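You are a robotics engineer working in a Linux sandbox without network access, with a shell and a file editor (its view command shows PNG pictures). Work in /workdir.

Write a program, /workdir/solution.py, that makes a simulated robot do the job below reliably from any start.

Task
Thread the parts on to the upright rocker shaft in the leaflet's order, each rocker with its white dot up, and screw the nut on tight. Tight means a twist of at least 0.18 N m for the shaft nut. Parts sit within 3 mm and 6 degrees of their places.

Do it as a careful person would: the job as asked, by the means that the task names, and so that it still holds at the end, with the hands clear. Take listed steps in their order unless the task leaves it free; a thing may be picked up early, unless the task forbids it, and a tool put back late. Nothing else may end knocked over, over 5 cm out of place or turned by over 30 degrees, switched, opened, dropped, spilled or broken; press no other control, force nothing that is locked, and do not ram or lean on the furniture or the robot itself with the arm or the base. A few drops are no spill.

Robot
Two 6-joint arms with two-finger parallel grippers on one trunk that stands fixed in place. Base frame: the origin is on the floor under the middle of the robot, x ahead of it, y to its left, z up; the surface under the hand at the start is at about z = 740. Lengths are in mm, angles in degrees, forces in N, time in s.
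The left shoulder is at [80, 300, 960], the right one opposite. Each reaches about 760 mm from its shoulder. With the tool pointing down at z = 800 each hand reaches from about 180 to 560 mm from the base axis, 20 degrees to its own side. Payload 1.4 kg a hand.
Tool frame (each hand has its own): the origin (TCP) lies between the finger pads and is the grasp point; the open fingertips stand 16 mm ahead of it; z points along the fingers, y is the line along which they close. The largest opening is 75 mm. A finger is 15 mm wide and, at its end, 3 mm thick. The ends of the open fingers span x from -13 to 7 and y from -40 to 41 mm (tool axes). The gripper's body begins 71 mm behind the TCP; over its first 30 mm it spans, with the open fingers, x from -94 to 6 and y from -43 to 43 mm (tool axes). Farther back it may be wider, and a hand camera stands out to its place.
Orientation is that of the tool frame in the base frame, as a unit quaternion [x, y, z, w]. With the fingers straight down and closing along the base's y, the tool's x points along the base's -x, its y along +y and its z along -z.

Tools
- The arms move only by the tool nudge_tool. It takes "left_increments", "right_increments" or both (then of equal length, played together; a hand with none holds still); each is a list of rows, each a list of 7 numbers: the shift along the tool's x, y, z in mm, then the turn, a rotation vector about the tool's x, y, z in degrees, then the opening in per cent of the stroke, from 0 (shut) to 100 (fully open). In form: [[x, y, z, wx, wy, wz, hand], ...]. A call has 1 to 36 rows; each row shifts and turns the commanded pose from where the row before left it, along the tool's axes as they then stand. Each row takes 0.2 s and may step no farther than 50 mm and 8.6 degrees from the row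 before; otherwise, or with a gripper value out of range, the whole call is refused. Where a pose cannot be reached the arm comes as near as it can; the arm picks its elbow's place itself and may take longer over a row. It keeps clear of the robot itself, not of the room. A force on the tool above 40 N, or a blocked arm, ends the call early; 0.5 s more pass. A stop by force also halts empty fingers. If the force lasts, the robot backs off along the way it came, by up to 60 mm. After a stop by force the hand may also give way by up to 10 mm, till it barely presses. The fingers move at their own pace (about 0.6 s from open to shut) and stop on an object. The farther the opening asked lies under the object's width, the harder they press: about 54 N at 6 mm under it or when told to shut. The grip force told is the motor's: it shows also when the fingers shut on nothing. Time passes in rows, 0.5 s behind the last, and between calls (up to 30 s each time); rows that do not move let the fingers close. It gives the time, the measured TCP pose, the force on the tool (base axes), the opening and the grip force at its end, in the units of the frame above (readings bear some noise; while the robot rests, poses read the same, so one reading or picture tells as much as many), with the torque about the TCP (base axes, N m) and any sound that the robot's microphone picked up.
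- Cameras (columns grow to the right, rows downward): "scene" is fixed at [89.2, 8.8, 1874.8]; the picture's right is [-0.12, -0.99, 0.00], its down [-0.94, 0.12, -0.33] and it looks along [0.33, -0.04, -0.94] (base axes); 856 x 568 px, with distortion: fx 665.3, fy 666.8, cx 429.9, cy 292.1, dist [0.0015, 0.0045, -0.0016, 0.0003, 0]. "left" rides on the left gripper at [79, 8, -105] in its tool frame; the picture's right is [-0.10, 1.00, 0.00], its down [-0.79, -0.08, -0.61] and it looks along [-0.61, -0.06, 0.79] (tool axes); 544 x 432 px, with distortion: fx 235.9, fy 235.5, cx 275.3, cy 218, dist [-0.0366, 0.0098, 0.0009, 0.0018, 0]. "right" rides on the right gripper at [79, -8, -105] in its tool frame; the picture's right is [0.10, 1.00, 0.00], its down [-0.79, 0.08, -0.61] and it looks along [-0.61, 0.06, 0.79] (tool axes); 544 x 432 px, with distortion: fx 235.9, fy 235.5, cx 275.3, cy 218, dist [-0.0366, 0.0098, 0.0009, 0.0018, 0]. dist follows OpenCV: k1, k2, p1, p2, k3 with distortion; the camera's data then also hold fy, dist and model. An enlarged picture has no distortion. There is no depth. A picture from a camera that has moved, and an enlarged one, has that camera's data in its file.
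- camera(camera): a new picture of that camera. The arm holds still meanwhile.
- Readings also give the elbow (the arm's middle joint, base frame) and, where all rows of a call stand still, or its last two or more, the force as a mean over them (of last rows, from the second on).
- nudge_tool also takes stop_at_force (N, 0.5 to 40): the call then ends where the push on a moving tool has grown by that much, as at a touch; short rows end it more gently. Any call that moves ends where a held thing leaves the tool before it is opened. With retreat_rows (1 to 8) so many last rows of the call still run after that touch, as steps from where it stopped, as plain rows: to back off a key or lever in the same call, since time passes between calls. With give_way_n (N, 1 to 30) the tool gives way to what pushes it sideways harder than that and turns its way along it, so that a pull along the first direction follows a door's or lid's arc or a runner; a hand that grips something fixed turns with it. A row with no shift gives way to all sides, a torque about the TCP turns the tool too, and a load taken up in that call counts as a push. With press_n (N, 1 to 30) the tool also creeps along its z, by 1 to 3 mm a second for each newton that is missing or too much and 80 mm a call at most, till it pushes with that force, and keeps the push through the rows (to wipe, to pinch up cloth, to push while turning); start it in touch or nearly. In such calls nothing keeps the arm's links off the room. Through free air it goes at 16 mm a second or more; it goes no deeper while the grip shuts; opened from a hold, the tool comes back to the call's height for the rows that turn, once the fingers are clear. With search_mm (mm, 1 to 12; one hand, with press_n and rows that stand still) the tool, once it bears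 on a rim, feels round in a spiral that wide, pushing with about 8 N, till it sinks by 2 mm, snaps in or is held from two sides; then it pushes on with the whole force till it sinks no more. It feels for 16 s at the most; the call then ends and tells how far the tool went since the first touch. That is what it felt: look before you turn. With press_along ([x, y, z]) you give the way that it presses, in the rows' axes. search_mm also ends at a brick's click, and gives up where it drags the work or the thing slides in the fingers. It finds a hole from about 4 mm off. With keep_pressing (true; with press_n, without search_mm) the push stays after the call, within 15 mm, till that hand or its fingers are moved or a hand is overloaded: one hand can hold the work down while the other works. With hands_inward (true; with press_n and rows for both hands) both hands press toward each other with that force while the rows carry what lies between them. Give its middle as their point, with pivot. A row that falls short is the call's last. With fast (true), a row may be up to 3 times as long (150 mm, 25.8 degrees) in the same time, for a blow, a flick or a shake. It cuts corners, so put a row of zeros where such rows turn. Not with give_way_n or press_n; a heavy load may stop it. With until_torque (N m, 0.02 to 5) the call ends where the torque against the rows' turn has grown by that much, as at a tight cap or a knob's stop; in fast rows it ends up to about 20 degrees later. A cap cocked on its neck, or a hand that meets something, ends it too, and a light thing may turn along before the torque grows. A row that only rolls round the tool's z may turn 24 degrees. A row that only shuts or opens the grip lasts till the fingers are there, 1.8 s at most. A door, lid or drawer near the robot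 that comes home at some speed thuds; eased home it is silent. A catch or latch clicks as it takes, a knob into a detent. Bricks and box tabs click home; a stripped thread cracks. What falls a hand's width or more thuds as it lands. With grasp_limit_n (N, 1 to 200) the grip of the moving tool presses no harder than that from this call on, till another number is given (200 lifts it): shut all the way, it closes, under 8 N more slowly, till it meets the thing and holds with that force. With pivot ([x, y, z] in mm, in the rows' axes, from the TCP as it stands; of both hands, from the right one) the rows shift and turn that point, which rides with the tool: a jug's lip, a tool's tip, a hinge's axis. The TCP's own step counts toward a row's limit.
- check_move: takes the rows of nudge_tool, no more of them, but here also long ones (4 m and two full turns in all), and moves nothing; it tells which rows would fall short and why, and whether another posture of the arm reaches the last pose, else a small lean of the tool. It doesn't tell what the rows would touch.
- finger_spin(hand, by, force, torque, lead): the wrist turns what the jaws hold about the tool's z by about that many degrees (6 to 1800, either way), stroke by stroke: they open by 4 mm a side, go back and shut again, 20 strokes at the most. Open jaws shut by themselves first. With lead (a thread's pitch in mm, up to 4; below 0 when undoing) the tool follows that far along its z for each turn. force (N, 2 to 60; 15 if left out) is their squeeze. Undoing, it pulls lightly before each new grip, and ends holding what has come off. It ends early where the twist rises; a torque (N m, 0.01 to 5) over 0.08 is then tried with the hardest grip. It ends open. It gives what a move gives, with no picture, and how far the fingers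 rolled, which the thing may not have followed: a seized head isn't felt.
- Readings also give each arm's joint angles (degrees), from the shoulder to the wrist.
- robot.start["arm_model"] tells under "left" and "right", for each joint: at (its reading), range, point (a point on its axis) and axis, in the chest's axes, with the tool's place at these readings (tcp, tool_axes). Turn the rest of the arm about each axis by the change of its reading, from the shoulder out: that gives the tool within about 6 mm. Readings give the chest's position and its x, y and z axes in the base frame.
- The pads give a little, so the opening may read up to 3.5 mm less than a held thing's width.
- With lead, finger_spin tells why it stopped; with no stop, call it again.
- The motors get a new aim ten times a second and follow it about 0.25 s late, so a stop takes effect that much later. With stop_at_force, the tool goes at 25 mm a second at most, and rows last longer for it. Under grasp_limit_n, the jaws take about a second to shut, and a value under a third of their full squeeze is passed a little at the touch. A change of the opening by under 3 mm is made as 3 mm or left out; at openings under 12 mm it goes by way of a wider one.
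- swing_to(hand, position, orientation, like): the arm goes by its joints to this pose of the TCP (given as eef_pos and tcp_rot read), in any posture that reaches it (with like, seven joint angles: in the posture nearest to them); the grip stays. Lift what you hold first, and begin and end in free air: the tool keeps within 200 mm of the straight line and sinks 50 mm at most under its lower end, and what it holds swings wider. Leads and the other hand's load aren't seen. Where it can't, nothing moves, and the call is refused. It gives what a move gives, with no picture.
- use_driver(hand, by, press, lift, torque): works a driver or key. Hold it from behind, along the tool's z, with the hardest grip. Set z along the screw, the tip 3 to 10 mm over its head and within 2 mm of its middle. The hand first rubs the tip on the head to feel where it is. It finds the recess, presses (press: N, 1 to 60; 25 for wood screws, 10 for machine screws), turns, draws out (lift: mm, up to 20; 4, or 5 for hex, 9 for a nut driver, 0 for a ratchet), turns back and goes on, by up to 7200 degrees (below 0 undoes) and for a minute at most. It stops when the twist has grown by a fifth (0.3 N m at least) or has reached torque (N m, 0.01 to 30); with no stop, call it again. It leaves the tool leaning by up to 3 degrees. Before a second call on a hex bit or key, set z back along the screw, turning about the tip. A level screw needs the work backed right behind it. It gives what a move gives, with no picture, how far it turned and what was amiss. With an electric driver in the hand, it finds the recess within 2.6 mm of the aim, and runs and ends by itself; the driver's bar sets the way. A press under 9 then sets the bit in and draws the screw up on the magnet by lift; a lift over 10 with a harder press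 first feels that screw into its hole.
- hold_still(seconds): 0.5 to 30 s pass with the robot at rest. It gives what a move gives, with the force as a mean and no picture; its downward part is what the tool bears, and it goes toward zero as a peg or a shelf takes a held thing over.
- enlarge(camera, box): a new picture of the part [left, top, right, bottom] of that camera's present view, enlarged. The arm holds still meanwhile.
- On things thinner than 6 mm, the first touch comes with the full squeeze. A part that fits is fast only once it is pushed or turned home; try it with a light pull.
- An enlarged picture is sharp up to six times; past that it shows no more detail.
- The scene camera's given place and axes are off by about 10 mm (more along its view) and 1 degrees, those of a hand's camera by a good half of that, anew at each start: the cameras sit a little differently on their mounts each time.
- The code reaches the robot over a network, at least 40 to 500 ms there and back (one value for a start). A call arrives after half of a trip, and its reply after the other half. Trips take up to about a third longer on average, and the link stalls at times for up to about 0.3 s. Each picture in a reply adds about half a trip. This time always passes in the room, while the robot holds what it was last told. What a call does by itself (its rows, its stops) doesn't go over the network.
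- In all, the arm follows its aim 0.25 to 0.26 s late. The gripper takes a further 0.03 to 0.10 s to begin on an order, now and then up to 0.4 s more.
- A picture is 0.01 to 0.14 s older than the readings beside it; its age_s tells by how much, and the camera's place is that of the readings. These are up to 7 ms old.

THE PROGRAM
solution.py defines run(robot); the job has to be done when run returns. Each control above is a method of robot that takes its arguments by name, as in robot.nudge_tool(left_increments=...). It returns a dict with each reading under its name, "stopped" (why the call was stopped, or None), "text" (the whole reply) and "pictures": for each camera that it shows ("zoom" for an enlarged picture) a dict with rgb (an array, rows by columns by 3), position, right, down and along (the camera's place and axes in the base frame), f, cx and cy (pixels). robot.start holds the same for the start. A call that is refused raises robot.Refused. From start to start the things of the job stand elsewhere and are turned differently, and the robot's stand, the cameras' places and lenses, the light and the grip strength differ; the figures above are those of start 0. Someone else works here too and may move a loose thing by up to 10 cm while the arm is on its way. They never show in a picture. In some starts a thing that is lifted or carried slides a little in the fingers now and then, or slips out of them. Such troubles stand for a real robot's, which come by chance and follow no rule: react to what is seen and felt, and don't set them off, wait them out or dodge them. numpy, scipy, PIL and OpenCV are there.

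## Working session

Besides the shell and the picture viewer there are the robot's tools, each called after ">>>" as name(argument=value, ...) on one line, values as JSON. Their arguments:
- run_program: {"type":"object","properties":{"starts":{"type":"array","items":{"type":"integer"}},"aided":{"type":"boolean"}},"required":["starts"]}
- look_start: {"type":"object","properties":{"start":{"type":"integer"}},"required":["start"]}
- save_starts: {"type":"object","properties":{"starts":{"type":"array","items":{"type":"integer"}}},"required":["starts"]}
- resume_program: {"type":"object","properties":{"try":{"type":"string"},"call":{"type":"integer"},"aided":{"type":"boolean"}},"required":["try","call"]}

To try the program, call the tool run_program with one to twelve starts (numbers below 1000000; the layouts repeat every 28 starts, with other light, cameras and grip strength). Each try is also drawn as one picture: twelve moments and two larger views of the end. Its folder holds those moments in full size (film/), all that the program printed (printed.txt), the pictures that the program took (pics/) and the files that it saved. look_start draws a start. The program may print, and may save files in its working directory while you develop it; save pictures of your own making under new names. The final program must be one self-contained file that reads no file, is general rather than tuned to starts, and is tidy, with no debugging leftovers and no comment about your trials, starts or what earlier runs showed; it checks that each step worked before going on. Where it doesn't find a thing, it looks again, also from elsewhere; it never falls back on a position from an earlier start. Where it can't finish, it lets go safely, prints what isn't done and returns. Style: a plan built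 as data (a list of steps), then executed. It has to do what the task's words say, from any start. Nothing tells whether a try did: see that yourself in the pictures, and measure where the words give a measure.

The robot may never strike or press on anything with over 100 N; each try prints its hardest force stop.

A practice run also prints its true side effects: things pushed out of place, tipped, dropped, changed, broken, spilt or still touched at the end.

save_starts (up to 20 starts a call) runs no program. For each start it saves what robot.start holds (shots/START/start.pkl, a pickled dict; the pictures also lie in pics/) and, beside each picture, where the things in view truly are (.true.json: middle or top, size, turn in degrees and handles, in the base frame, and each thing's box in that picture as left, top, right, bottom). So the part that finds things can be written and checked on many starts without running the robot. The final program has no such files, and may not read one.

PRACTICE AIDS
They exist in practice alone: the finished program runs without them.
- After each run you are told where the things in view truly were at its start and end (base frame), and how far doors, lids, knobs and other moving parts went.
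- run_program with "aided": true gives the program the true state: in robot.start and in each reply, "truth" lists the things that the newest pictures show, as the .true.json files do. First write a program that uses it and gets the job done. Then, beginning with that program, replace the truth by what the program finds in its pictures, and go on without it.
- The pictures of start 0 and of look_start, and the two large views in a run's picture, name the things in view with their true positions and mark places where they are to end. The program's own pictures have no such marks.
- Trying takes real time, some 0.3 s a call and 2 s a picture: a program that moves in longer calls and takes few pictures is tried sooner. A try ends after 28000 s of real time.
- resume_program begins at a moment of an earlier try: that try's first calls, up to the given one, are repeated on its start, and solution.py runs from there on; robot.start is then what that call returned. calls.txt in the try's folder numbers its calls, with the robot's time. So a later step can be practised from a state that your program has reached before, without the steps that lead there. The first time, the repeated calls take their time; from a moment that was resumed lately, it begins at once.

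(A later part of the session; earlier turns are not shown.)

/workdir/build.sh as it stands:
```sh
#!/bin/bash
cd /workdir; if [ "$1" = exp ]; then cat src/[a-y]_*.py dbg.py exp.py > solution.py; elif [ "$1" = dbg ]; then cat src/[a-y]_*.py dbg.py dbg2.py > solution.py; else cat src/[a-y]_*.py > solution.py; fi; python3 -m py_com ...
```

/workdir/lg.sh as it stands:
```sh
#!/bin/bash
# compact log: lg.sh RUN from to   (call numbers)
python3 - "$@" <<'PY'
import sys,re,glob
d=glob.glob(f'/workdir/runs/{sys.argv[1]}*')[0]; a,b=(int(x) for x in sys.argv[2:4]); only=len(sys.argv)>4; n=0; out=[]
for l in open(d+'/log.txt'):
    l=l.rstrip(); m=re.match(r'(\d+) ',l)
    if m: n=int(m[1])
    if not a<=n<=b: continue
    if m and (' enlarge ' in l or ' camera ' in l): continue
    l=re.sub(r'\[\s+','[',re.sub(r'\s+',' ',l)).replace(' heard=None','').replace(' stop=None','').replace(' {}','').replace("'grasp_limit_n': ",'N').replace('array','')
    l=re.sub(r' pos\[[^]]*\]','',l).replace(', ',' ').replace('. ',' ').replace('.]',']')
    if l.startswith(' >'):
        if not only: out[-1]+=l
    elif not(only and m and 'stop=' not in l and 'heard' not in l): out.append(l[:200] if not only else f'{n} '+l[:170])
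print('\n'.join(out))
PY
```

```bash
cd /workdir; ./lg.sh 094_start1051 372 477 | grep -E "sink|PRINT|stack|choice|spring|heard|withdraw" | sed 's/F\[.*T\[[^]]*\]//; s/truth.*//' | cut -c1-140; ./build.sh; rm -rf src_v13; cp -r src src_v13; cp solution.py solution_v13.py; diff solution_v12.py solution.py | grep -c '^[<>]'; python3 -m pyflakes solution.py 2>&1 | head
```

```text
## PRINT bias 8.0
## choice take spring [589 68] -4 left (345 45 0) m16.8 (15.0 -60.9 -60.9 60.0 0.0) cpu0.1
390 t920.0 left rows6 g0 o20.0 gf50.4  > sink miss [-3.1 3.4 -8 1.1 1 0.1] free 47
391 t921.3 left rows3 g0 o20.0 gf49.8  > sink miss [-3.6 4.7 -9.6 1.5 1.5 -0 ] free 50
392 t924.1 left rows10 g0 o20.0 gf49.7  > sink miss [-5.7 5.7 -13.5 2.1 2.2 -0.2] free 49
393 t925.4 left rows3 g0 o20.0 gf49.6  > sink miss [-6.3 5.9 -12.6 2.2 2.3 -0 ] free 54
## PRINT thread on a spring: the spring has gone beside the shaft
394 t929.4 left rows16 g0 o20.0 gf49.4  > withdraw miss [0 -0.8 0.1 -0.1 -0.1 0.2] free 44
## lump [592 64] ('spring' ([591 65]) -3 0)
## stack spring None 
## PRINT bias 13.0
## choice take spring [591 65] -3 right (30 45 0) m16.8 (15.0 -18.4 -18.4 60.0 0.0) cpu0.1
433 t1038.7 right rows7 g0 o20.3 gf49.6  > sink miss [-1.8 -1.1 -2.3 -0.1 0.5 -0 ] free 40
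434 t1041.1 right rows8 g0 o20.3 gf49.9  > sink miss [-3.8 -1.7 -3.7 -0.6 1.5 0.1] free 43
435 t1043.4 right rows8 g0 o20.3 gf49.9  > sink miss [-3.8 -1.6 -4.2 -0.4 1.4 0.2] free 43
439 t1051.8 right rows12 g0 o20.8 gf14.4  > sink miss [-3.8 0.1 -3.1 -0.4 1 0.4] free 31
440 t1052.9 right rows1 g47 o34.8 gf0.1  heard=thud
## stack spring None 
## PRINT bias 0
## lump [580 36] ('spring' ([578 38]) 4 0)
## choice take spring [578 38] 4 left (315 45 0) m16.8 (15.0 -60.9 -60.9 60.0 0.0) cpu0.1
463 t1098.1 left rows8 g0 o20.3 gf50.0  > sink miss [-0.1 -0.4 -1.1 0.1 0 0.1] free 30
464 t1100.3 left rows7 g0 o20.3 gf50.6  > sink miss [0.6 -0.3 -2.7 0.3 0.4 0 ] free 34
465 t1103.0 left rows10 g0 o20.3 gf50.2  > sink miss [0.6 0.4 -0.4 0.1 0.3 0 ] free 39
469 t1111.0 left rows12 g0 o20.5 gf13.2  > sink miss [0.5 0.1 0.1 0 0.3 0.2] free 61
## stack spring [1.7 11.4] 
## PRINT True True
## PRINT cpu 60
97
python3.13: No module named pyflakes
```

>>> run_program(starts=[1062,1063,1064,1065,1066,1067,1068,1069,1070,1071,1072,1073], aided=false)

```text
start 1062: the program ran to its end; ended at 1812 s after 706 calls; force stops 0; side effects: none; picture: runs/095_start1062/film.png
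truly, at the start (base frame, mm): inlet rocker middle [400.0, -116.0, 747.0], turned 152.0 degrees; shaft pedestal middle [534.0, 339.0, 749.0], turned -111.0 degrees; exhaust rocker middle [516.0, -162.0, 747.0], turned 56.0 degrees; spacer spring middle [297.0, 268.0, 750.0], turned 46.0 degrees; inlet rocker middle [381.0, 322.0, 747.0], turned 7.0 degrees; shaft pedestal middle [471.0, -35.0, 749.0], turned -158.0 degrees; exhaust rocker middle [289.0, -175.0, 747.0], turned 76.0 degrees; spacer spring middle [362.0, 256.0, 750.0], turned 53.0 degrees; inlet rocker middle [616.0, 312.0, 747.0], turned 58.0 degrees; shaft pedestal middle [498.0, 128.0, 749.0], turned 111.0 degrees; exhaust rocker middle [522.0, 225.0, 747.0], turned -151.0 degrees; end collar middle [330.0, 51.0, 744.0], turned -145.0 degrees; shaft nut middle [395.0, -212.0, 747.0], turned -37.0 degrees; new nozzle middle [435.0, -280.0, 767.0], turned 90.0 degrees; new spacer middle [345.0, -280.0, 746.0], turned 90.0 degrees; rusty spacer middle [535.0, -280.0, 746.0], turned 90.0 degrees
truly, at the end (base frame, mm): inlet rocker middle [405.0, 88.0, 777.0], turned -89.0 degrees; shaft pedestal middle [396.0, 90.0, 793.0], turned -90.0 degrees; exhaust rocker middle [406.0, 86.0, 941.0], turned -90.0 degrees; spacer spring middle [405.0, 90.0, 892.0], turned -6.0 degrees; inlet rocker middle [405.0, 88.0, 843.0], turned -89.0 degrees; shaft pedestal middle [396.0, 90.0, 925.0], turned -90.0 degrees; exhaust rocker middle [406.0, 86.0, 809.0], turned -90.0 degrees; spacer spring middle [405.0, 89.0, 826.0], turned 7.0 degrees; inlet rocker middle [406.0, 88.0, 909.0], turned -90.0 degrees; shaft pedestal middle [396.0, 90.0, 859.0], turned -89.0 degrees; exhaust rocker middle [406.0, 86.0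, 875.0], turned -92.0 degrees; end collar middle [405.0, 90.0, 952.0], turned 172.0 degrees; shaft nut middle [405.0, 90.0, 963.0], turned -17.0 degrees; scrap tray middle [405.0, -700.0, 755.0], turned -90.0 degrees; new spacer middle [345.0, -280.0, 746.0], turned 90.0 degrees; right spares cupboard door middle [479.0, 738.0, 920.0], turned to 0.0 degrees (shut 0.0, open 105.0)
truly, parts that move: right spares cupboard door turns from 0 (shut) to 105 (open) degrees: 0 at the start, 0 to 0 on the way, 0 at the end
thread on a pedestal: the pedestal is not where it lay

start 1063: the program ran to its end; ended at 1289 s after 588 calls; force stops 0; side effects: none; picture: runs/095_start1063/film.png
truly, at the start (base frame, mm): inlet rocker middle [378.0, -43.0, 747.0], turned -169.0 degrees; shaft pedestal middle [541.0, 30.0, 749.0], turned -162.0 degrees; exhaust rocker middle [271.0, -36.0, 747.0], turned -132.0 degrees; spacer spring middle [538.0, 169.0, 750.0], turned -82.0 degrees; inlet rocker middle [300.0, 266.0, 747.0], turned 15.0 degrees; shaft pedestal middle [359.0, -150.0, 749.0], turned 97.0 degrees; exhaust rocker middle [332.0, -245.0, 747.0], turned 96.0 degrees; spacer spring middle [357.0, 150.0, 750.0], turned -124.0 degrees; inlet rocker middle [439.0, 258.0, 747.0], turned -68.0 degrees; shaft pedestal middle [290.0, 66.0, 749.0], turned -44.0 degrees; exhaust rocker middle [499.0, -97.0, 747.0], turned 178.0 degrees; end collar middle [590.0, 175.0, 744.0], turned 100.0 degrees; shaft nut middle [491.0, 178.0, 747.0], turned 68.0 degrees; new nozzle middle [435.0, -330.0, 767.0], turned 90.0 degrees; new spacer middle [345.0, -330.0, 746.0], turned 90.0 degrees; rusty spacer middle [535.0, -330.0, 746.0], turned 90.0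 degrees
truly, at the end (base frame, mm): inlet rocker middle [406.0, 38.0, 843.0], turned -91.0 degrees; shaft pedestal middle [396.0, 40.0, 859.0], turned -92.0 degrees; exhaust rocker middle [406.0, 36.0, 875.0], turned -91.0 degrees; spacer spring middle [405.0, 40.0, 892.0], turned -137.0 degrees; inlet rocker middle [406.0, 38.0, 909.0], turned -91.0 degrees; shaft pedestal middle [396.0, 40.0, 925.0], turned -91.0 degrees; exhaust rocker middle [406.0, 36.0, 940.0], turned -92.0 degrees; spacer spring middle [405.0, 40.0, 826.0], turned -157.0 degrees; inlet rocker middle [406.0, 38.0, 777.0], turned -89.0 degrees; shaft pedestal middle [396.0, 40.0, 793.0], turned -90.0 degrees; exhaust rocker middle [406.0, 36.0, 809.0], turned -91.0 degrees; end collar middle [406.0, 40.0, 951.0], turned 29.0 degrees; shaft nut middle [405.0, 40.0, 962.0], turned 37.0 degrees; new spacer middle [345.0, -330.0, 746.0], turned 90.0 degrees; right spares cupboard door middle [479.0, 688.0, 920.0], turned to 0.0 degrees (shut 0.0, open 105.0)
truly, parts that move: right spares cupboard door turns from 0 (shut) to 105 (open) degrees: 0 at the start, 0 to 0 on the way, 0 at the end

start 1064: the program ran to its end; ended at 1313 s after 629 calls; force stops 0; side effects: none; picture: runs/095_start1064/film.png
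truly, at the start (base frame, mm): inlet rocker middle [346.0, -67.0, 747.0], turned -80.0 degrees; shaft pedestal middle [657.0, -161.0, 749.0], turned -23.0 degrees; exhaust rocker middle [399.0, -400.0, 747.0], turned 170.0 degrees; spacer spring middle [352.0, 98.0, 750.0], turned -87.0 degrees; inlet rocker middle [493.0, 109.0, 747.0], turned 135.0 degrees; shaft pedestal middle [484.0, -419.0, 749.0], turned -110.0 degrees; exhaust rocker middle [451.0, -292.0, 747.0], turned 150.0 degrees; spacer spring middle [420.0, -33.0, 750.0], turned -115.0 degrees; inlet rocker middle [486.0, 9.0, 747.0], turned -66.0 degrees; shaft pedestal middle [649.0, 25.0, 749.0], turned -65.0 degrees; exhaust rocker middle [587.0, -348.0, 747.0], turned 113.0 degrees; end collar middle [573.0, -224.0, 744.0], turned 168.0 degrees; shaft nut middle [329.0, -185.0, 747.0], turned -61.0 degrees; new spacer middle [445.0, -480.0, 746.0], turned 90.0 degrees; new nozzle middle [535.0, -480.0, 767.0], turned 90.0 degrees; right spares cupboard door middle [579.0, 538.0, 920.0], turned to 0.0 degrees (shut 0.0, open 105.0)
truly, at the end (base frame, mm): inlet rocker middle [506.0, -112.0, 777.0], turned -90.0 degrees; shaft pedestal middle [496.0, -110.0, 859.0], turned -90.0 degrees; exhaust rocker middle [506.0, -114.0, 809.0], turned -90.0 degrees; spacer spring middle [505.0, -110.0, 892.0], turned -141.0 degrees; inlet rocker middle [506.0, -112.0, 909.0], turned -89.0 degrees; shaft pedestal middle [496.0, -110.0, 793.0], turned -89.0 degrees; exhaust rocker middle [505.0, -115.0, 875.0], turned -90.0 degrees; spacer spring middle [505.0, -110.0, 826.0], turned -158.0 degrees; inlet rocker middle [506.0, -112.0, 843.0], turned -90.0 degrees; shaft pedestal middle [495.0, -110.0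, 925.0], turned -90.0 degrees; exhaust rocker middle [506.0, -114.0, 941.0], turned -90.0 degrees; end collar middle [505.0, -110.0, 952.0], turned 159.0 degrees; shaft nut middle [505.0, -110.0, 963.0], turned -113.0 degrees; new spacer middle [445.0, -480.0, 746.0], turned 90.0 degrees
truly, parts that move: right spares cupboard door turns from 0 (shut) to 105 (open) degrees: 0 at the start, 0 to 0 on the way, 0 at the end
thread on a blue inlet rocker: the blue inlet rocker is not where it lay

start 1065: the program ran to its end; ended at 1746 s after 729 calls; force stops 0; side effects: none; picture: runs/095_start1065/film.png
truly, at the start (base frame, mm): inlet rocker middle [328.0, -122.0, 747.0], turned 132.0 degrees; shaft pedestal middle [619.0, -9.0, 749.0], turned 156.0 degrees; exhaust rocker middle [390.0, -262.0, 747.0], turned 1.0 degrees; spacer spring middle [364.0, 125.0, 750.0], turned -72.0 degrees; inlet rocker middle [527.0, 100.0, 747.0], turned 99.0 degrees; shaft pedestal middle [402.0, -357.0, 749.0], turned -149.0 degrees; exhaust rocker middle [513.0, -189.0, 747.0], turned -13.0 degrees; spacer spring middle [414.0, -168.0, 750.0], turned 9.0 degrees; inlet rocker middle [464.0, 54.0, 747.0], turned 90.0 degrees; shaft pedestal middle [692.0, 101.0, 749.0], turned -168.0 degrees; exhaust rocker middle [586.0, -106.0, 747.0], turned 84.0 degrees; end collar middle [355.0, 78.0, 744.0], turned -51.0 degrees; shaft nut middle [347.0, -16.0, 747.0], turned -24.0 degrees; new spacer middle [395.0, -430.0, 746.0], turned 90.0 degrees; new nozzle middle [485.0, -430.0, 767.0], turned 90.0 degrees; sooty nozzle middle [595.0, -510.0, 767.0], turned 90.0 degrees
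truly, at the end (base frame, mm): inlet rocker middle [455.0, -62.0, 777.0], turned -89.0 degrees; shaft pedestal middle [446.0, -60.0, 793.0], turned -90.0 degrees; exhaust rocker middle [456.0, -65.0, 875.0], turned -90.0 degrees; spacer spring middle [455.0, -60.0, 826.0], turned -134.0 degrees; inlet rocker middle [455.0, -62.0, 843.0], turned -91.0 degrees; shaft pedestal middle [446.0, -60.0, 925.0], turned -92.0 degrees; exhaust rocker middle [456.0, -65.0, 809.0], turned -89.0 degrees; spacer spring middle [455.0, -60.0, 892.0], turned -34.0 degrees; inlet rocker middle [455.0, -62.0, 909.0], turned -92.0 degrees; shaft pedestal middle [446.0, -60.0, 859.0], turned -89.0 degrees; exhaust rocker middle [456.0, -64.0, 941.0], turned -90.0 degrees; end collar middle [455.0, -60.0, 952.0], turned -110.0 degrees; shaft nut middle [455.0, -60.0, 963.0], turned -74.0 degrees; new spacer middle [395.0, -430.0, 746.0], turned 90.0 degrees; right spares cupboard door middle [529.0, 588.0, 920.0], turned to 0.0 degrees (shut 0.0, open 105.0)
truly, parts that move: right spares cupboard door turns from 0 (shut) to 105 (open) degrees: 0 at the start, 0 to 0 on the way, 0 at the end
thread on a pedestal: the pedestal is not where it lay

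start 1066: the program ran to its end; ended at 1482 s after 674 calls; force stops 0; side effects: none; picture: runs/095_start1066/film.png
truly, at the start (base frame, mm): inlet rocker middle [512.0, 92.0, 747.0], turned 135.0 degrees; shaft pedestal middle [320.0, 188.0, 749.0], turned -82.0 degrees; exhaust rocker middle [274.0, -207.0, 747.0], turned 136.0 degrees; spacer spring middle [309.0, 36.0, 750.0], turned -92.0 degrees; inlet rocker middle [639.0, 214.0, 747.0], turned -34.0 degrees; shaft pedestal middle [296.0, -109.0, 749.0], turned 145.0 degrees; exhaust rocker middle [454.0, -214.0, 747.0], turned -167.0 degrees; spacer spring middle [291.0, 265.0, 750.0], turned -9.0 degrees; inlet rocker middle [500.0, -68.0, 747.0], turned 6.0 degrees; shaft pedestal middle [429.0, 177.0, 749.0], turned 31.0 degrees; exhaust rocker middle [534.0, -235.0, 747.0], turned -89.0 degrees; end collar middle [500.0, -15.0, 744.0], turned -62.0 degrees; shaft nut middle [579.0, 0.0, 747.0], turned -127.0 degrees; new nozzle middle [435.0, -330.0, 767.0], turned 90.0 degrees; new spacer middle [345.0, -330.0, 746.0], turned 90.0 degrees; rusty spacer middle [535.0, -330.0, 746.0], turned 90.0 degrees
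truly, at the end (base frame, mm): inlet rocker middle [406.0, 38.0, 909.0], turned -90.0 degrees; shaft pedestal middle [395.0, 40.0, 859.0], turned -91.0 degrees; exhaust rocker middle [406.0, 36.0, 809.0], turned -88.0 degrees; inlet rocker middle [406.0, 38.0, 843.0], turned -90.0 degrees; shaft pedestal middle [396.0, 40.0, 793.0], turned -90.0 degrees; exhaust rocker middle [405.0, 35.0, 875.0], turned -89.0 degrees; spacer spring middle [405.0, 40.0, 892.0], turned -63.0 degrees; inlet rocker middle [406.0, 38.0, 777.0], turned -88.0 degrees; shaft pedestal middle [396.0, 40.0, 925.0], turned -91.0 degrees; exhaust rocker middle [406.0, 36.0, 941.0], turned -91.0 degrees; end collar middle [405.0, 39.0, 951.0], turned -72.0 degrees; shaft nut middle [405.0, 40.0, 962.0], turned -144.0 degrees; new spacer middle [345.0, -330.0, 746.0], turned 90.0 degrees; right spares cupboard door middle [479.0, 688.0, 920.0], turned to 0.0 degrees (shut 0.0, open 105.0); scrap tray middle [405.0, -750.0, 755.0], turned -90.0 degrees
truly, parts that move: right spares cupboard door turns from 0 (shut) to 105 (open) degrees: 0 at the start, 0 to 0 on the way, 0 at the end
thread on a blue inlet rocker: the blue inlet rocker is not where it lay
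thread on a red exhaust rocker: the right hand was stopped: stopped in row 5 (right hand): the held thing left the tool; the commanded pose is now the measured one

start 1067: the program ran to its end; ended at 1463 s after 693 calls; force stops 0; side effects: none; picture: runs/095_start1067/film.png
truly, at the start (base frame, mm): inlet rocker middle [277.0, 207.0, 747.0], turned -75.0 degrees; shaft pedestal middle [655.0, 350.0, 749.0], turned 11.0 degrees; exhaust rocker middle [296.0, -23.0, 747.0], turned -17.0 degrees; spacer spring middle [561.0, 93.0, 750.0], turned 175.0 degrees; inlet rocker middle [338.0, 370.0, 747.0], turned 25.0 degrees; shaft pedestal middle [409.0, -103.0, 749.0], turned 55.0 degrees; exhaust rocker middle [265.0, -105.0, 747.0], turned -51.0 degrees; spacer spring middle [507.0, 22.0, 750.0], turned 141.0 degrees; inlet rocker middle [573.0, 285.0, 747.0], turned 93.0 degrees; shaft pedestal middle [389.0, 284.0, 749.0], turned 100.0 degrees; exhaust rocker middle [337.0, 47.0, 747.0], turned 157.0 degrees; end collar middle [589.0, 381.0, 744.0], turned 14.0 degrees; shaft nut middle [488.0, -212.0, 747.0], turned -112.0 degrees; new nozzle middle [435.0, -230.0, 767.0], turned 90.0 degrees; new spacer middle [345.0, -230.0, 746.0], turned 90.0 degrees; sooty nozzle middle [545.0, -310.0, 767.0], turned 90.0 degrees
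truly, at the end (base frame, mm): inlet rocker middle [406.0, 138.0, 777.0], turned -91.0 degrees; shaft pedestal middle [396.0, 140.0, 925.0], turned -89.0 degrees; exhaust rocker middle [406.0, 136.0, 941.0], turned -89.0 degrees; spacer spring middle [405.0, 140.0, 892.0], turned 152.0 degrees; inlet rocker middle [406.0, 138.0, 843.0], turned -89.0 degrees; shaft pedestal middle [396.0, 140.0, 859.0], turned -90.0 degrees; exhaust rocker middle [406.0, 136.0, 809.0], turned -89.0 degrees; spacer spring middle [405.0, 140.0, 826.0], turned 94.0 degrees; inlet rocker middle [406.0, 138.0, 909.0], turned -89.0 degrees; shaft pedestal middle [396.0, 140.0, 793.0], turned -89.0 degrees; exhaust rocker middle [406.0, 136.0, 875.0], turned -89.0 degrees; end collar middle [405.0, 140.0, 952.0], turned -69.0 degrees; shaft nut middle [405.0, 140.0, 963.0], turned -94.0 degrees; scrap tray middle [405.0, -650.0, 755.0], turned -90.0 degrees
truly, parts that move: right spares cupboard door turns from 0 (shut) to 105 (open) degrees: 0 at the start, 0 to 0 on the way, 0 at the end
thread on a red exhaust rocker: the red exhaust rocker is not where it lay

start 1068: the program ran to its end; ended at 1589 s after 672 calls; force stops 0; side effects: none; picture: runs/095_start1068/film.png
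truly, at the start (base frame, mm): inlet rocker middle [490.0, 239.0, 747.0], turned -82.0 degrees; shaft pedestal middle [535.0, 42.0, 749.0], turned 102.0 degrees; exhaust rocker middle [273.0, 112.0, 747.0], turned 20.0 degrees; spacer spring middle [563.0, 239.0, 750.0], turned 23.0 degrees; inlet rocker middle [458.0, 72.0, 747.0], turned -92.0 degrees; shaft pedestal middle [426.0, -29.0, 749.0], turned -101.0 degrees; exhaust rocker middle [474.0, -189.0, 747.0], turned 76.0 degrees; spacer spring middle [229.0, 314.0, 750.0], turned -19.0 degrees; inlet rocker middle [544.0, 109.0, 747.0], turned -170.0 degrees; shaft pedestal middle [330.0, 223.0, 749.0], turned -57.0 degrees; exhaust rocker middle [571.0, -174.0, 747.0], turned 127.0 degrees; end collar middle [336.0, -10.0, 744.0], turned 96.0 degrees; shaft nut middle [275.0, -58.0, 747.0], turned 142.0 degrees; new nozzle middle [435.0, -280.0, 767.0], turned 90.0 degrees; new spacer middle [345.0, -280.0, 746.0], turned 90.0 degrees; rusty spacer middle [535.0, -280.0, 746.0], turned 90.0 degrees
truly, at the end (base frame, mm): inlet rocker middle [406.0, 88.0, 777.0], turned -89.0 degrees; shaft pedestal middle [396.0, 90.0, 925.0], turned -91.0 degrees; exhaust rocker middle [406.0, 86.0, 941.0], turned -91.0 degrees; spacer spring middle [405.0, 90.0, 826.0], turned -25.0 degrees; inlet rocker middle [405.0, 88.0, 843.0], turned -90.0 degrees; shaft pedestal middle [396.0, 90.0, 793.0], turned -89.0 degrees; exhaust rocker middle [406.0, 86.0, 875.0], turned -90.0 degrees; spacer spring middle [405.0, 90.0, 892.0], turned -169.0 degrees; inlet rocker middle [405.0, 88.0, 909.0], turned -90.0 degrees; shaft pedestal middle [396.0, 90.0, 859.0], turned -90.0 degrees; exhaust rocker middle [406.0, 86.0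, 809.0], turned -89.0 degrees; end collar middle [405.0, 90.0, 952.0], turned 78.0 degrees; shaft nut middle [405.0, 90.0, 963.0], turned 164.0 degrees; scrap tray middle [405.0, -700.0, 755.0], turned -90.0 degrees; new spacer middle [345.0, -280.0, 746.0], turned 90.0 degrees; right spares cupboard door middle [479.0, 738.0, 920.0], turned to 0.0 degrees (shut 0.0, open 105.0)
truly, parts that move: right spares cupboard door turns from 0 (shut) to 105 (open) degrees: 0 at the start, 0 to 0 on the way, 0 at the end
thread on a red exhaust rocker: the left hand was stopped: stopped in row 5 (left hand): the held thing left the tool; the commanded pose is now the measured one

start 1069: the program ran to its end; ended at 2891 s after 1190 calls; force stops 0; side effects: none; picture: runs/095_start1069/film.png
truly, at the start (base frame, mm): inlet rocker middle [507.0, 150.0, 747.0], turned -83.0 degrees; shaft pedestal middle [441.0, 193.0, 749.0], turned -119.0 degrees; exhaust rocker middle [558.0, -87.0, 747.0], turned 44.0 degrees; spacer spring middle [378.0, -4.0, 750.0], turned 160.0 degrees; inlet rocker middle [642.0, 117.0, 747.0], turned -8.0 degrees; shaft pedestal middle [491.0, -233.0, 749.0], turned 111.0 degrees; exhaust rocker middle [449.0, -42.0, 747.0], turned 154.0 degrees; spacer spring middle [726.0, 169.0, 750.0], turned 118.0 degrees; inlet rocker middle [674.0, -20.0, 747.0], turned 87.0 degrees; shaft pedestal middle [545.0, 280.0, 749.0], turned 27.0 degrees; exhaust rocker middle [447.0, -142.0, 747.0], turned 148.0 degrees; end collar middle [424.0, -249.0, 744.0], turned 153.0 degrees; shaft nut middle [454.0, 100.0, 747.0], turned -24.0 degrees; new spacer middle [495.0, -330.0, 746.0], turned 90.0 degrees; new nozzle middle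 [585.0, -330.0, 767.0], turned 90.0 degrees; rusty spacer middle [685.0, -330.0, 746.0], turned 90.0 degrees
truly, at the end (base frame, mm): inlet rocker middle [556.0, 37.0, 777.0], turned -89.0 degrees; shaft pedestal middle [546.0, 40.0, 793.0], turned -90.0 degrees; exhaust rocker middle [556.0, 35.0, 875.0], turned -87.0 degrees; spacer spring middle [555.0, 40.0, 826.0], turned 177.0 degrees; inlet rocker middle [556.0, 38.0, 843.0], turned -88.0 degrees; shaft pedestal middle [546.0, 39.0, 859.0], turned -88.0 degrees; exhaust rocker middle [556.0, 36.0, 809.0], turned -88.0 degrees; spacer spring middle [555.0, 40.0, 892.0], turned 76.0 degrees; inlet rocker middle [556.0, 38.0, 909.0], turned -87.0 degrees; shaft pedestal middle [546.0, 39.0, 925.0], turned -86.0 degrees; exhaust rocker middle [556.0, 36.0, 941.0], turned -86.0 degrees; end collar middle [556.0, 40.0, 952.0], turned 156.0 degrees; shaft nut middle [519.0, 42.0, 757.0], turned 14.0 degrees
truly, parts that move: right spares cupboard door turns from 0 (shut) to 105 (open) degrees: 0 at the start, 0 to 0 on the way, 0 at the end
thread on a red exhaust rocker: the right hand was stopped: stopped in row 6 (right hand): the held thing left the tool; the commanded pose is now the measured one
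thread on a red exhaust rocker: the right hand was stopped: stopped in row 14 (right hand): the held thing left the tool; the commanded pose is now the measured one
thread on a red exhaust rocker: the right hand was stopped: stopped in row 17 (right hand): the held thing left the tool; the commanded pose is now the measured one
thread on a red exhaust rocker: the left hand was stopped: stopped in row 7 (left hand): the held thing left the tool; the commanded pose is now the measured one
start the nut on its thread: the left hand was stopped: stopped in row 5 (left hand): the held thing left the tool; the commanded pose is now the measured one
start the nut on its thread: no hand can take a nut from where it lies
start the nut on its thread: no nut is to be seen
start the nut on its thread: no nut is to be seen
start the nut on its thread: no nut is to be seen
start the nut on its thread: no nut is to be seen
start the nut on its thread: the nut is not where it lay
start the nut on its thread: no nut is to be seen
start the nut on its thread: no nut is to be seen
start the nut on its thread: no nut is to be seen
start the nut on its thread: the nut is not where it lay
start the nut on its thread: the nut is not where it lay
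Not done: start the nut on its thread, screw the nut on tight

start 1070: the program ran to its end; ended at 1682 s after 775 calls; force stops 0; side effects: none; picture: runs/095_start1070/film.png
truly, at the start (base frame, mm): inlet rocker middle [494.0, 176.0, 747.0], turned 116.0 degrees; shaft pedestal middle [288.0, -48.0, 749.0], turned 166.0 degrees; exhaust rocker middle [287.0, 95.0, 747.0], turned 65.0 degrees; spacer spring middle [370.0, 191.0, 750.0], turned 145.0 degrees; inlet rocker middle [518.0, 50.0, 747.0], turned 46.0 degrees; shaft pedestal middle [257.0, -187.0, 749.0], turned 127.0 degrees; exhaust rocker middle [434.0, -175.0, 747.0], turned 17.0 degrees; spacer spring middle [597.0, -25.0, 750.0], turned 135.0 degrees; inlet rocker middle [311.0, 229.0, 747.0], turned -86.0 degrees; shaft pedestal middle [486.0, -102.0, 749.0], turned 163.0 degrees; exhaust rocker middle [389.0, -114.0, 747.0], turned 165.0 degrees; end collar middle [264.0, 275.0, 744.0], turned -10.0 degrees; shaft nut middle [549.0, -97.0, 747.0], turned -81.0 degrees; new nozzle middle [435.0, -330.0, 767.0], turned 90.0 degrees; new spacer middle [345.0, -330.0, 746.0], turned 90.0 degrees; rusty spacer middle [535.0, -330.0, 746.0], turned 90.0 degrees
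truly, at the end (base frame, mm): inlet rocker middle [405.0, 38.0, 909.0], turned -92.0 degrees; shaft pedestal middle [396.0, 40.0, 793.0], turned -90.0 degrees; exhaust rocker middle [406.0, 36.0, 941.0], turned -91.0 degrees; spacer spring middle [405.0, 40.0, 826.0], turned 111.0 degrees; inlet rocker middle [405.0, 38.0, 843.0], turned -90.0 degrees; shaft pedestal middle [396.0, 40.0, 859.0], turned -91.0 degrees; exhaust rocker middle [406.0, 35.0, 875.0], turned -90.0 degrees; spacer spring middle [405.0, 40.0, 892.0], turned 130.0 degrees; inlet rocker middle [406.0, 38.0, 777.0], turned -89.0 degrees; shaft pedestal middle [396.0, 40.0, 925.0], turned -91.0 degrees; exhaust rocker middle [406.0, 36.0, 809.0], turned -89.0 degrees; end collar middle [405.0, 40.0, 951.0], turned -69.0 degrees; shaft nut middle [405.0, 40.0, 962.0], turned -84.0 degrees; new spacer middle [345.0, -330.0, 746.0], turned 90.0 degrees; right spares cupboard door middle [479.0, 688.0, 920.0], turned to 0.0 degrees (shut 0.0, open 105.0)
truly, parts that move: right spares cupboard door turns from 0 (shut) to 105 (open) degrees: 0 at the start, 0 to 0 on the way, 0 at the end
thread on a red exhaust rocker: the left hand was stopped: stopped in row 7 (left hand): the held thing left the tool; the commanded pose is now the measured one
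thread on a red exhaust rocker: no good hold on a red exhaust rocker was found

start 1071: the program ran to its end; ended at 1311 s after 647 calls; force stops 0; side effects: none; picture: runs/095_start1071/film.png
truly, at the start (base frame, mm): inlet rocker middle [312.0, -110.0, 747.0], turned 91.0 degrees; shaft pedestal middle [512.0, 102.0, 749.0], turned -69.0 degrees; exhaust rocker middle [376.0, -352.0, 747.0], turned 130.0 degrees; spacer spring middle [596.0, -223.0, 750.0], turned 17.0 degrees; inlet rocker middle [308.0, 29.0, 747.0], turned -92.0 degrees; shaft pedestal middle [572.0, -134.0, 749.0], turned -34.0 degrees; exhaust rocker middle [346.0, -211.0, 747.0], turned 88.0 degrees; spacer spring middle [518.0, -358.0, 750.0], turned 145.0 degrees; inlet rocker middle [384.0, -86.0, 747.0], turned -61.0 degrees; shaft pedestal middle [491.0, 12.0, 749.0], turned 101.0 degrees; exhaust rocker middle [474.0, -244.0, 747.0], turned -26.0 degrees; end collar middle [550.0, -263.0, 744.0], turned 75.0 degrees; shaft nut middle [390.0, -425.0, 747.0], turned -96.0 degrees; new spacer middle [395.0, -480.0, 746.0], turned 90.0 degrees; new nozzle middle [485.0, -480.0, 767.0], turned 90.0 degrees; rusty spacer middle [585.0, -480.0, 746.0], turned 90.0 degrees
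truly, at the end (base frame, mm): inlet rocker middle [456.0, -113.0, 909.0], turned -90.0 degrees; shaft pedestal middle [446.0, -110.0, 859.0], turned -91.0 degrees; exhaust rocker middle [456.0, -114.0, 809.0], turned -88.0 degrees; spacer spring middle [455.0, -110.0, 892.0], turned 8.0 degrees; inlet rocker middle [456.0, -112.0, 843.0], turned -91.0 degrees; shaft pedestal middle [446.0, -110.0, 793.0], turned -88.0 degrees; exhaust rocker middle [456.0, -114.0, 941.0], turned -90.0 degrees; spacer spring middle [455.0, -110.0, 826.0], turned 145.0 degrees; inlet rocker middle [456.0, -112.0, 777.0], turned -89.0 degrees; shaft pedestal middle [446.0, -110.0, 925.0], turned -91.0 degrees; exhaust rocker middle [455.0, -114.0, 875.0], turned -91.0 degrees; end collar middle [455.0, -110.0, 951.0], turned 66.0 degrees; shaft nut middle [455.0, -110.0, 962.0], turned -112.0 degrees; new spacer middle [395.0, -480.0, 746.0], turned 90.0 degrees; right spares cupboard door middle [529.0, 538.0, 920.0], turned to 0.0 degrees (shut 0.0, open 105.0)
truly, parts that move: right spares cupboard door turns from 0 (shut) to 105 (open) degrees: 0 at the start, 0 to 0 on the way, 0 at the end

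start 1072: the program ran to its end; ended at 1302 s after 635 calls; force stops 0; side effects: none; picture: runs/095_start1072/film.png
truly, at the start (base frame, mm): inlet rocker middle [261.0, 205.0, 747.0], turned 115.0 degrees; shaft pedestal middle [472.0, 262.0, 749.0], turned -10.0 degrees; exhaust rocker middle [414.0, -214.0, 747.0], turned -35.0 degrees; spacer spring middle [335.0, 227.0, 750.0], turned -108.0 degrees; inlet rocker middle [303.0, 315.0, 747.0], turned -32.0 degrees; shaft pedestal middle [556.0, -57.0, 749.0], turned 3.0 degrees; exhaust rocker middle [564.0, 59.0, 747.0], turned 118.0 degrees; spacer spring middle [298.0, 81.0, 750.0], turned 140.0 degrees; inlet rocker middle [397.0, -40.0, 747.0], turned -142.0 degrees; shaft pedestal middle [394.0, 335.0, 749.0], turned -38.0 degrees; exhaust rocker middle [506.0, 159.0, 747.0], turned 109.0 degrees; end collar middle [430.0, 201.0, 744.0], turned 180.0 degrees; shaft nut middle [293.0, -19.0, 747.0], turned 100.0 degrees; new nozzle middle [435.0, -280.0, 767.0], turned 90.0 degrees; new spacer middle [345.0, -280.0, 746.0], turned 90.0 degrees; rusty spacer middle [535.0, -280.0, 746.0], turned 90.0 degrees
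truly, at the end (base frame, mm): inlet rocker middle [405.0, 87.0, 909.0], turned -90.0 degrees; shaft pedestal middle [395.0, 90.0, 859.0], turned -90.0 degrees; exhaust rocker middle [406.0, 86.0, 809.0], turned -90.0 degrees; spacer spring middle [405.0, 90.0, 892.0], turned -120.0 degrees; inlet rocker middle [405.0, 87.0, 843.0], turned -88.0 degrees; shaft pedestal middle [395.0, 90.0, 925.0], turned -91.0 degrees; exhaust rocker middle [406.0, 86.0, 875.0], turned -89.0 degrees; spacer spring middle [405.0, 90.0, 826.0], turned 120.0 degrees; inlet rocker middle [406.0, 88.0, 777.0], turned -89.0 degrees; shaft pedestal middle [396.0, 90.0, 793.0], turned -89.0 degrees; exhaust rocker middle [406.0, 86.0, 941.0], turned -91.0 degrees; end collar middle [405.0, 91.0, 951.0], turned 86.0 degrees; shaft nut middle [405.0, 90.0, 962.0], turned 103.0 degrees; scrap tray middle [405.0, -700.0, 755.0], turned -90.0 degrees; new spacer middle [345.0, -280.0, 746.0], turned 90.0 degrees
truly, parts that move: right spares cupboard door turns from 0 (shut) to 105 (open) degrees: 0 at the start, 0 to 0 on the way, 0 at the end
thread on a collar: the collar is not where it lay

start 1073: the program ran to its end; ended at 1577 s after 687 calls; force stops 0; side effects: none; picture: runs/095_start1073/film.png
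truly, at the start (base frame, mm): inlet rocker middle [436.0, -27.0, 747.0], turned -11.0 degrees; shaft pedestal middle [424.0, 88.0, 749.0], turned 128.0 degrees; exhaust rocker middle [302.0, -415.0, 747.0], turned -175.0 degrees; spacer spring middle [413.0, -231.0, 750.0], turned -126.0 degrees; inlet rocker middle [328.0, 109.0, 747.0], turned -30.0 degrees; shaft pedestal middle [530.0, -5.0, 749.0], turned -129.0 degrees; exhaust rocker middle [625.0, -350.0, 747.0], turned -175.0 degrees; spacer spring middle [275.0, -120.0, 750.0], turned 34.0 degrees; inlet rocker middle [433.0, -298.0, 747.0], turned 54.0 degrees; shaft pedestal middle [531.0, 105.0, 749.0], turned -73.0 degrees; exhaust rocker middle [260.0, -257.0, 747.0], turned -58.0 degrees; end collar middle [336.0, 9.0, 744.0], turned 131.0 degrees; shaft nut middle [498.0, -144.0, 747.0], turned 81.0 degrees; new nozzle middle [435.0, -480.0, 767.0], turned 90.0 degrees; new spacer middle [345.0, -480.0, 746.0], turned 90.0 degrees; rusty spacer middle [535.0, -480.0, 746.0], turned 90.0 degrees
truly, at the end (base frame, mm): inlet rocker middle [406.0, -113.0, 777.0], turned -88.0 degrees; shaft pedestal middle [396.0, -110.0, 925.0], turned -90.0 degrees; exhaust rocker middle [406.0, -114.0, 941.0], turned -90.0 degrees; spacer spring middle [405.0, -110.0, 826.0], turned -150.0 degrees; inlet rocker middle [405.0, -113.0, 843.0], turned -89.0 degrees; shaft pedestal middle [396.0, -110.0, 793.0], turned -90.0 degrees; exhaust rocker middle [406.0, -114.0, 875.0], turned -89.0 degrees; spacer spring middle [405.0, -110.0, 892.0], turned -50.0 degrees; inlet rocker middle [405.0, -113.0, 909.0], turned -90.0 degrees; shaft pedestal middle [396.0, -110.0, 859.0], turned -90.0 degrees; exhaust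 rocker middle [406.0, -115.0, 809.0], turned -87.0 degrees; end collar middle [405.0, -110.0, 952.0], turned 65.0 degrees; shaft nut middle [405.0, -110.0, 963.0], turned 23.0 degrees; new spacer middle [345.0, -480.0, 746.0], turned 90.0 degrees; right spares cupboard door middle [479.0, 538.0, 920.0], turned to 0.0 degrees (shut 0.0, open 105.0); new nozzle middle [435.0, -480.0, 767.0], turned 90.0 degrees
truly, parts that move: right spares cupboard door turns from 0 (shut) to 105 (open) degrees: 0 at the start, 0 to 0 on the way, 0 at the end
thread on a blue inlet rocker: the blue inlet rocker is not where it lay
thread on a red exhaust rocker: the right hand was stopped: row 1 (row 1: the arm would meet the robot's body; short by 8.0 mm and 0.0 degrees)
```

```bash
cd /workdir && cmp solution.py solution_v13.py && echo same && wc -l solution.py && ls runs | tail -15 && python3 dots.py $(ls runs | grep ^095_) && ls view | head
```

```text
same
2212 solution.py
092_start606
093_start1051
094_start1051
095_start1062
095_start1063
095_start1064
095_start1065
095_start1066
095_start1067
095_start1068
095_start1069
095_start1070
095_start1071
095_start1072
095_start1073
runs/095_start1062 12
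runs/095_start1063 12
runs/095_start1064 12
runs/095_start1065 12
runs/095_start1066 12
runs/095_start1067 12
runs/095_start1068 12
runs/095_start1069 12
runs/095_start1070 12
runs/095_start1071 12
runs/095_start1072 12
runs/095_start1073 12
a.png
b.png
m0.png
m12.png
m16.png
m20.png
m24.png
m4.png
m8.png
```

```bash
cd /workdir; ls runs/095_start1069; cat runs/095_start1069/printed.txt
```

```text
calls.txt
film
film.png
pics
printed.txt
solution.py
thread on a red exhaust rocker: the right hand was stopped: stopped in row 6 (right hand): the held thing left the tool; the commanded pose is now the measured one
thread on a red exhaust rocker: the right hand was stopped: stopped in row 14 (right hand): the held thing left the tool; the commanded pose is now the measured one
thread on a red exhaust rocker: the right hand was stopped: stopped in row 17 (right hand): the held thing left the tool; the commanded pose is now the measured one
thread on a red exhaust rocker: the left hand was stopped: stopped in row 7 (left hand): the held thing left the tool; the commanded pose is now the measured one
start the nut on its thread: the left hand was stopped: stopped in row 5 (left hand): the held thing left the tool; the commanded pose is now the measured one
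start the nut on its thread: no hand can take a nut from where it lies
start the nut on its thread: no nut is to be seen
start the nut on its thread: no nut is to be seen
start the nut on its thread: no nut is to be seen
start the nut on its thread: no nut is to be seen
start the nut on its thread: the nut is not where it lay
start the nut on its thread: no nut is to be seen
start the nut on its thread: no nut is to be seen
start the nut on its thread: no nut is to be seen
start the nut on its thread: the nut is not where it lay
start the nut on its thread: the nut is not where it lay
Not done: start the nut on its thread, screw the nut on tight
```

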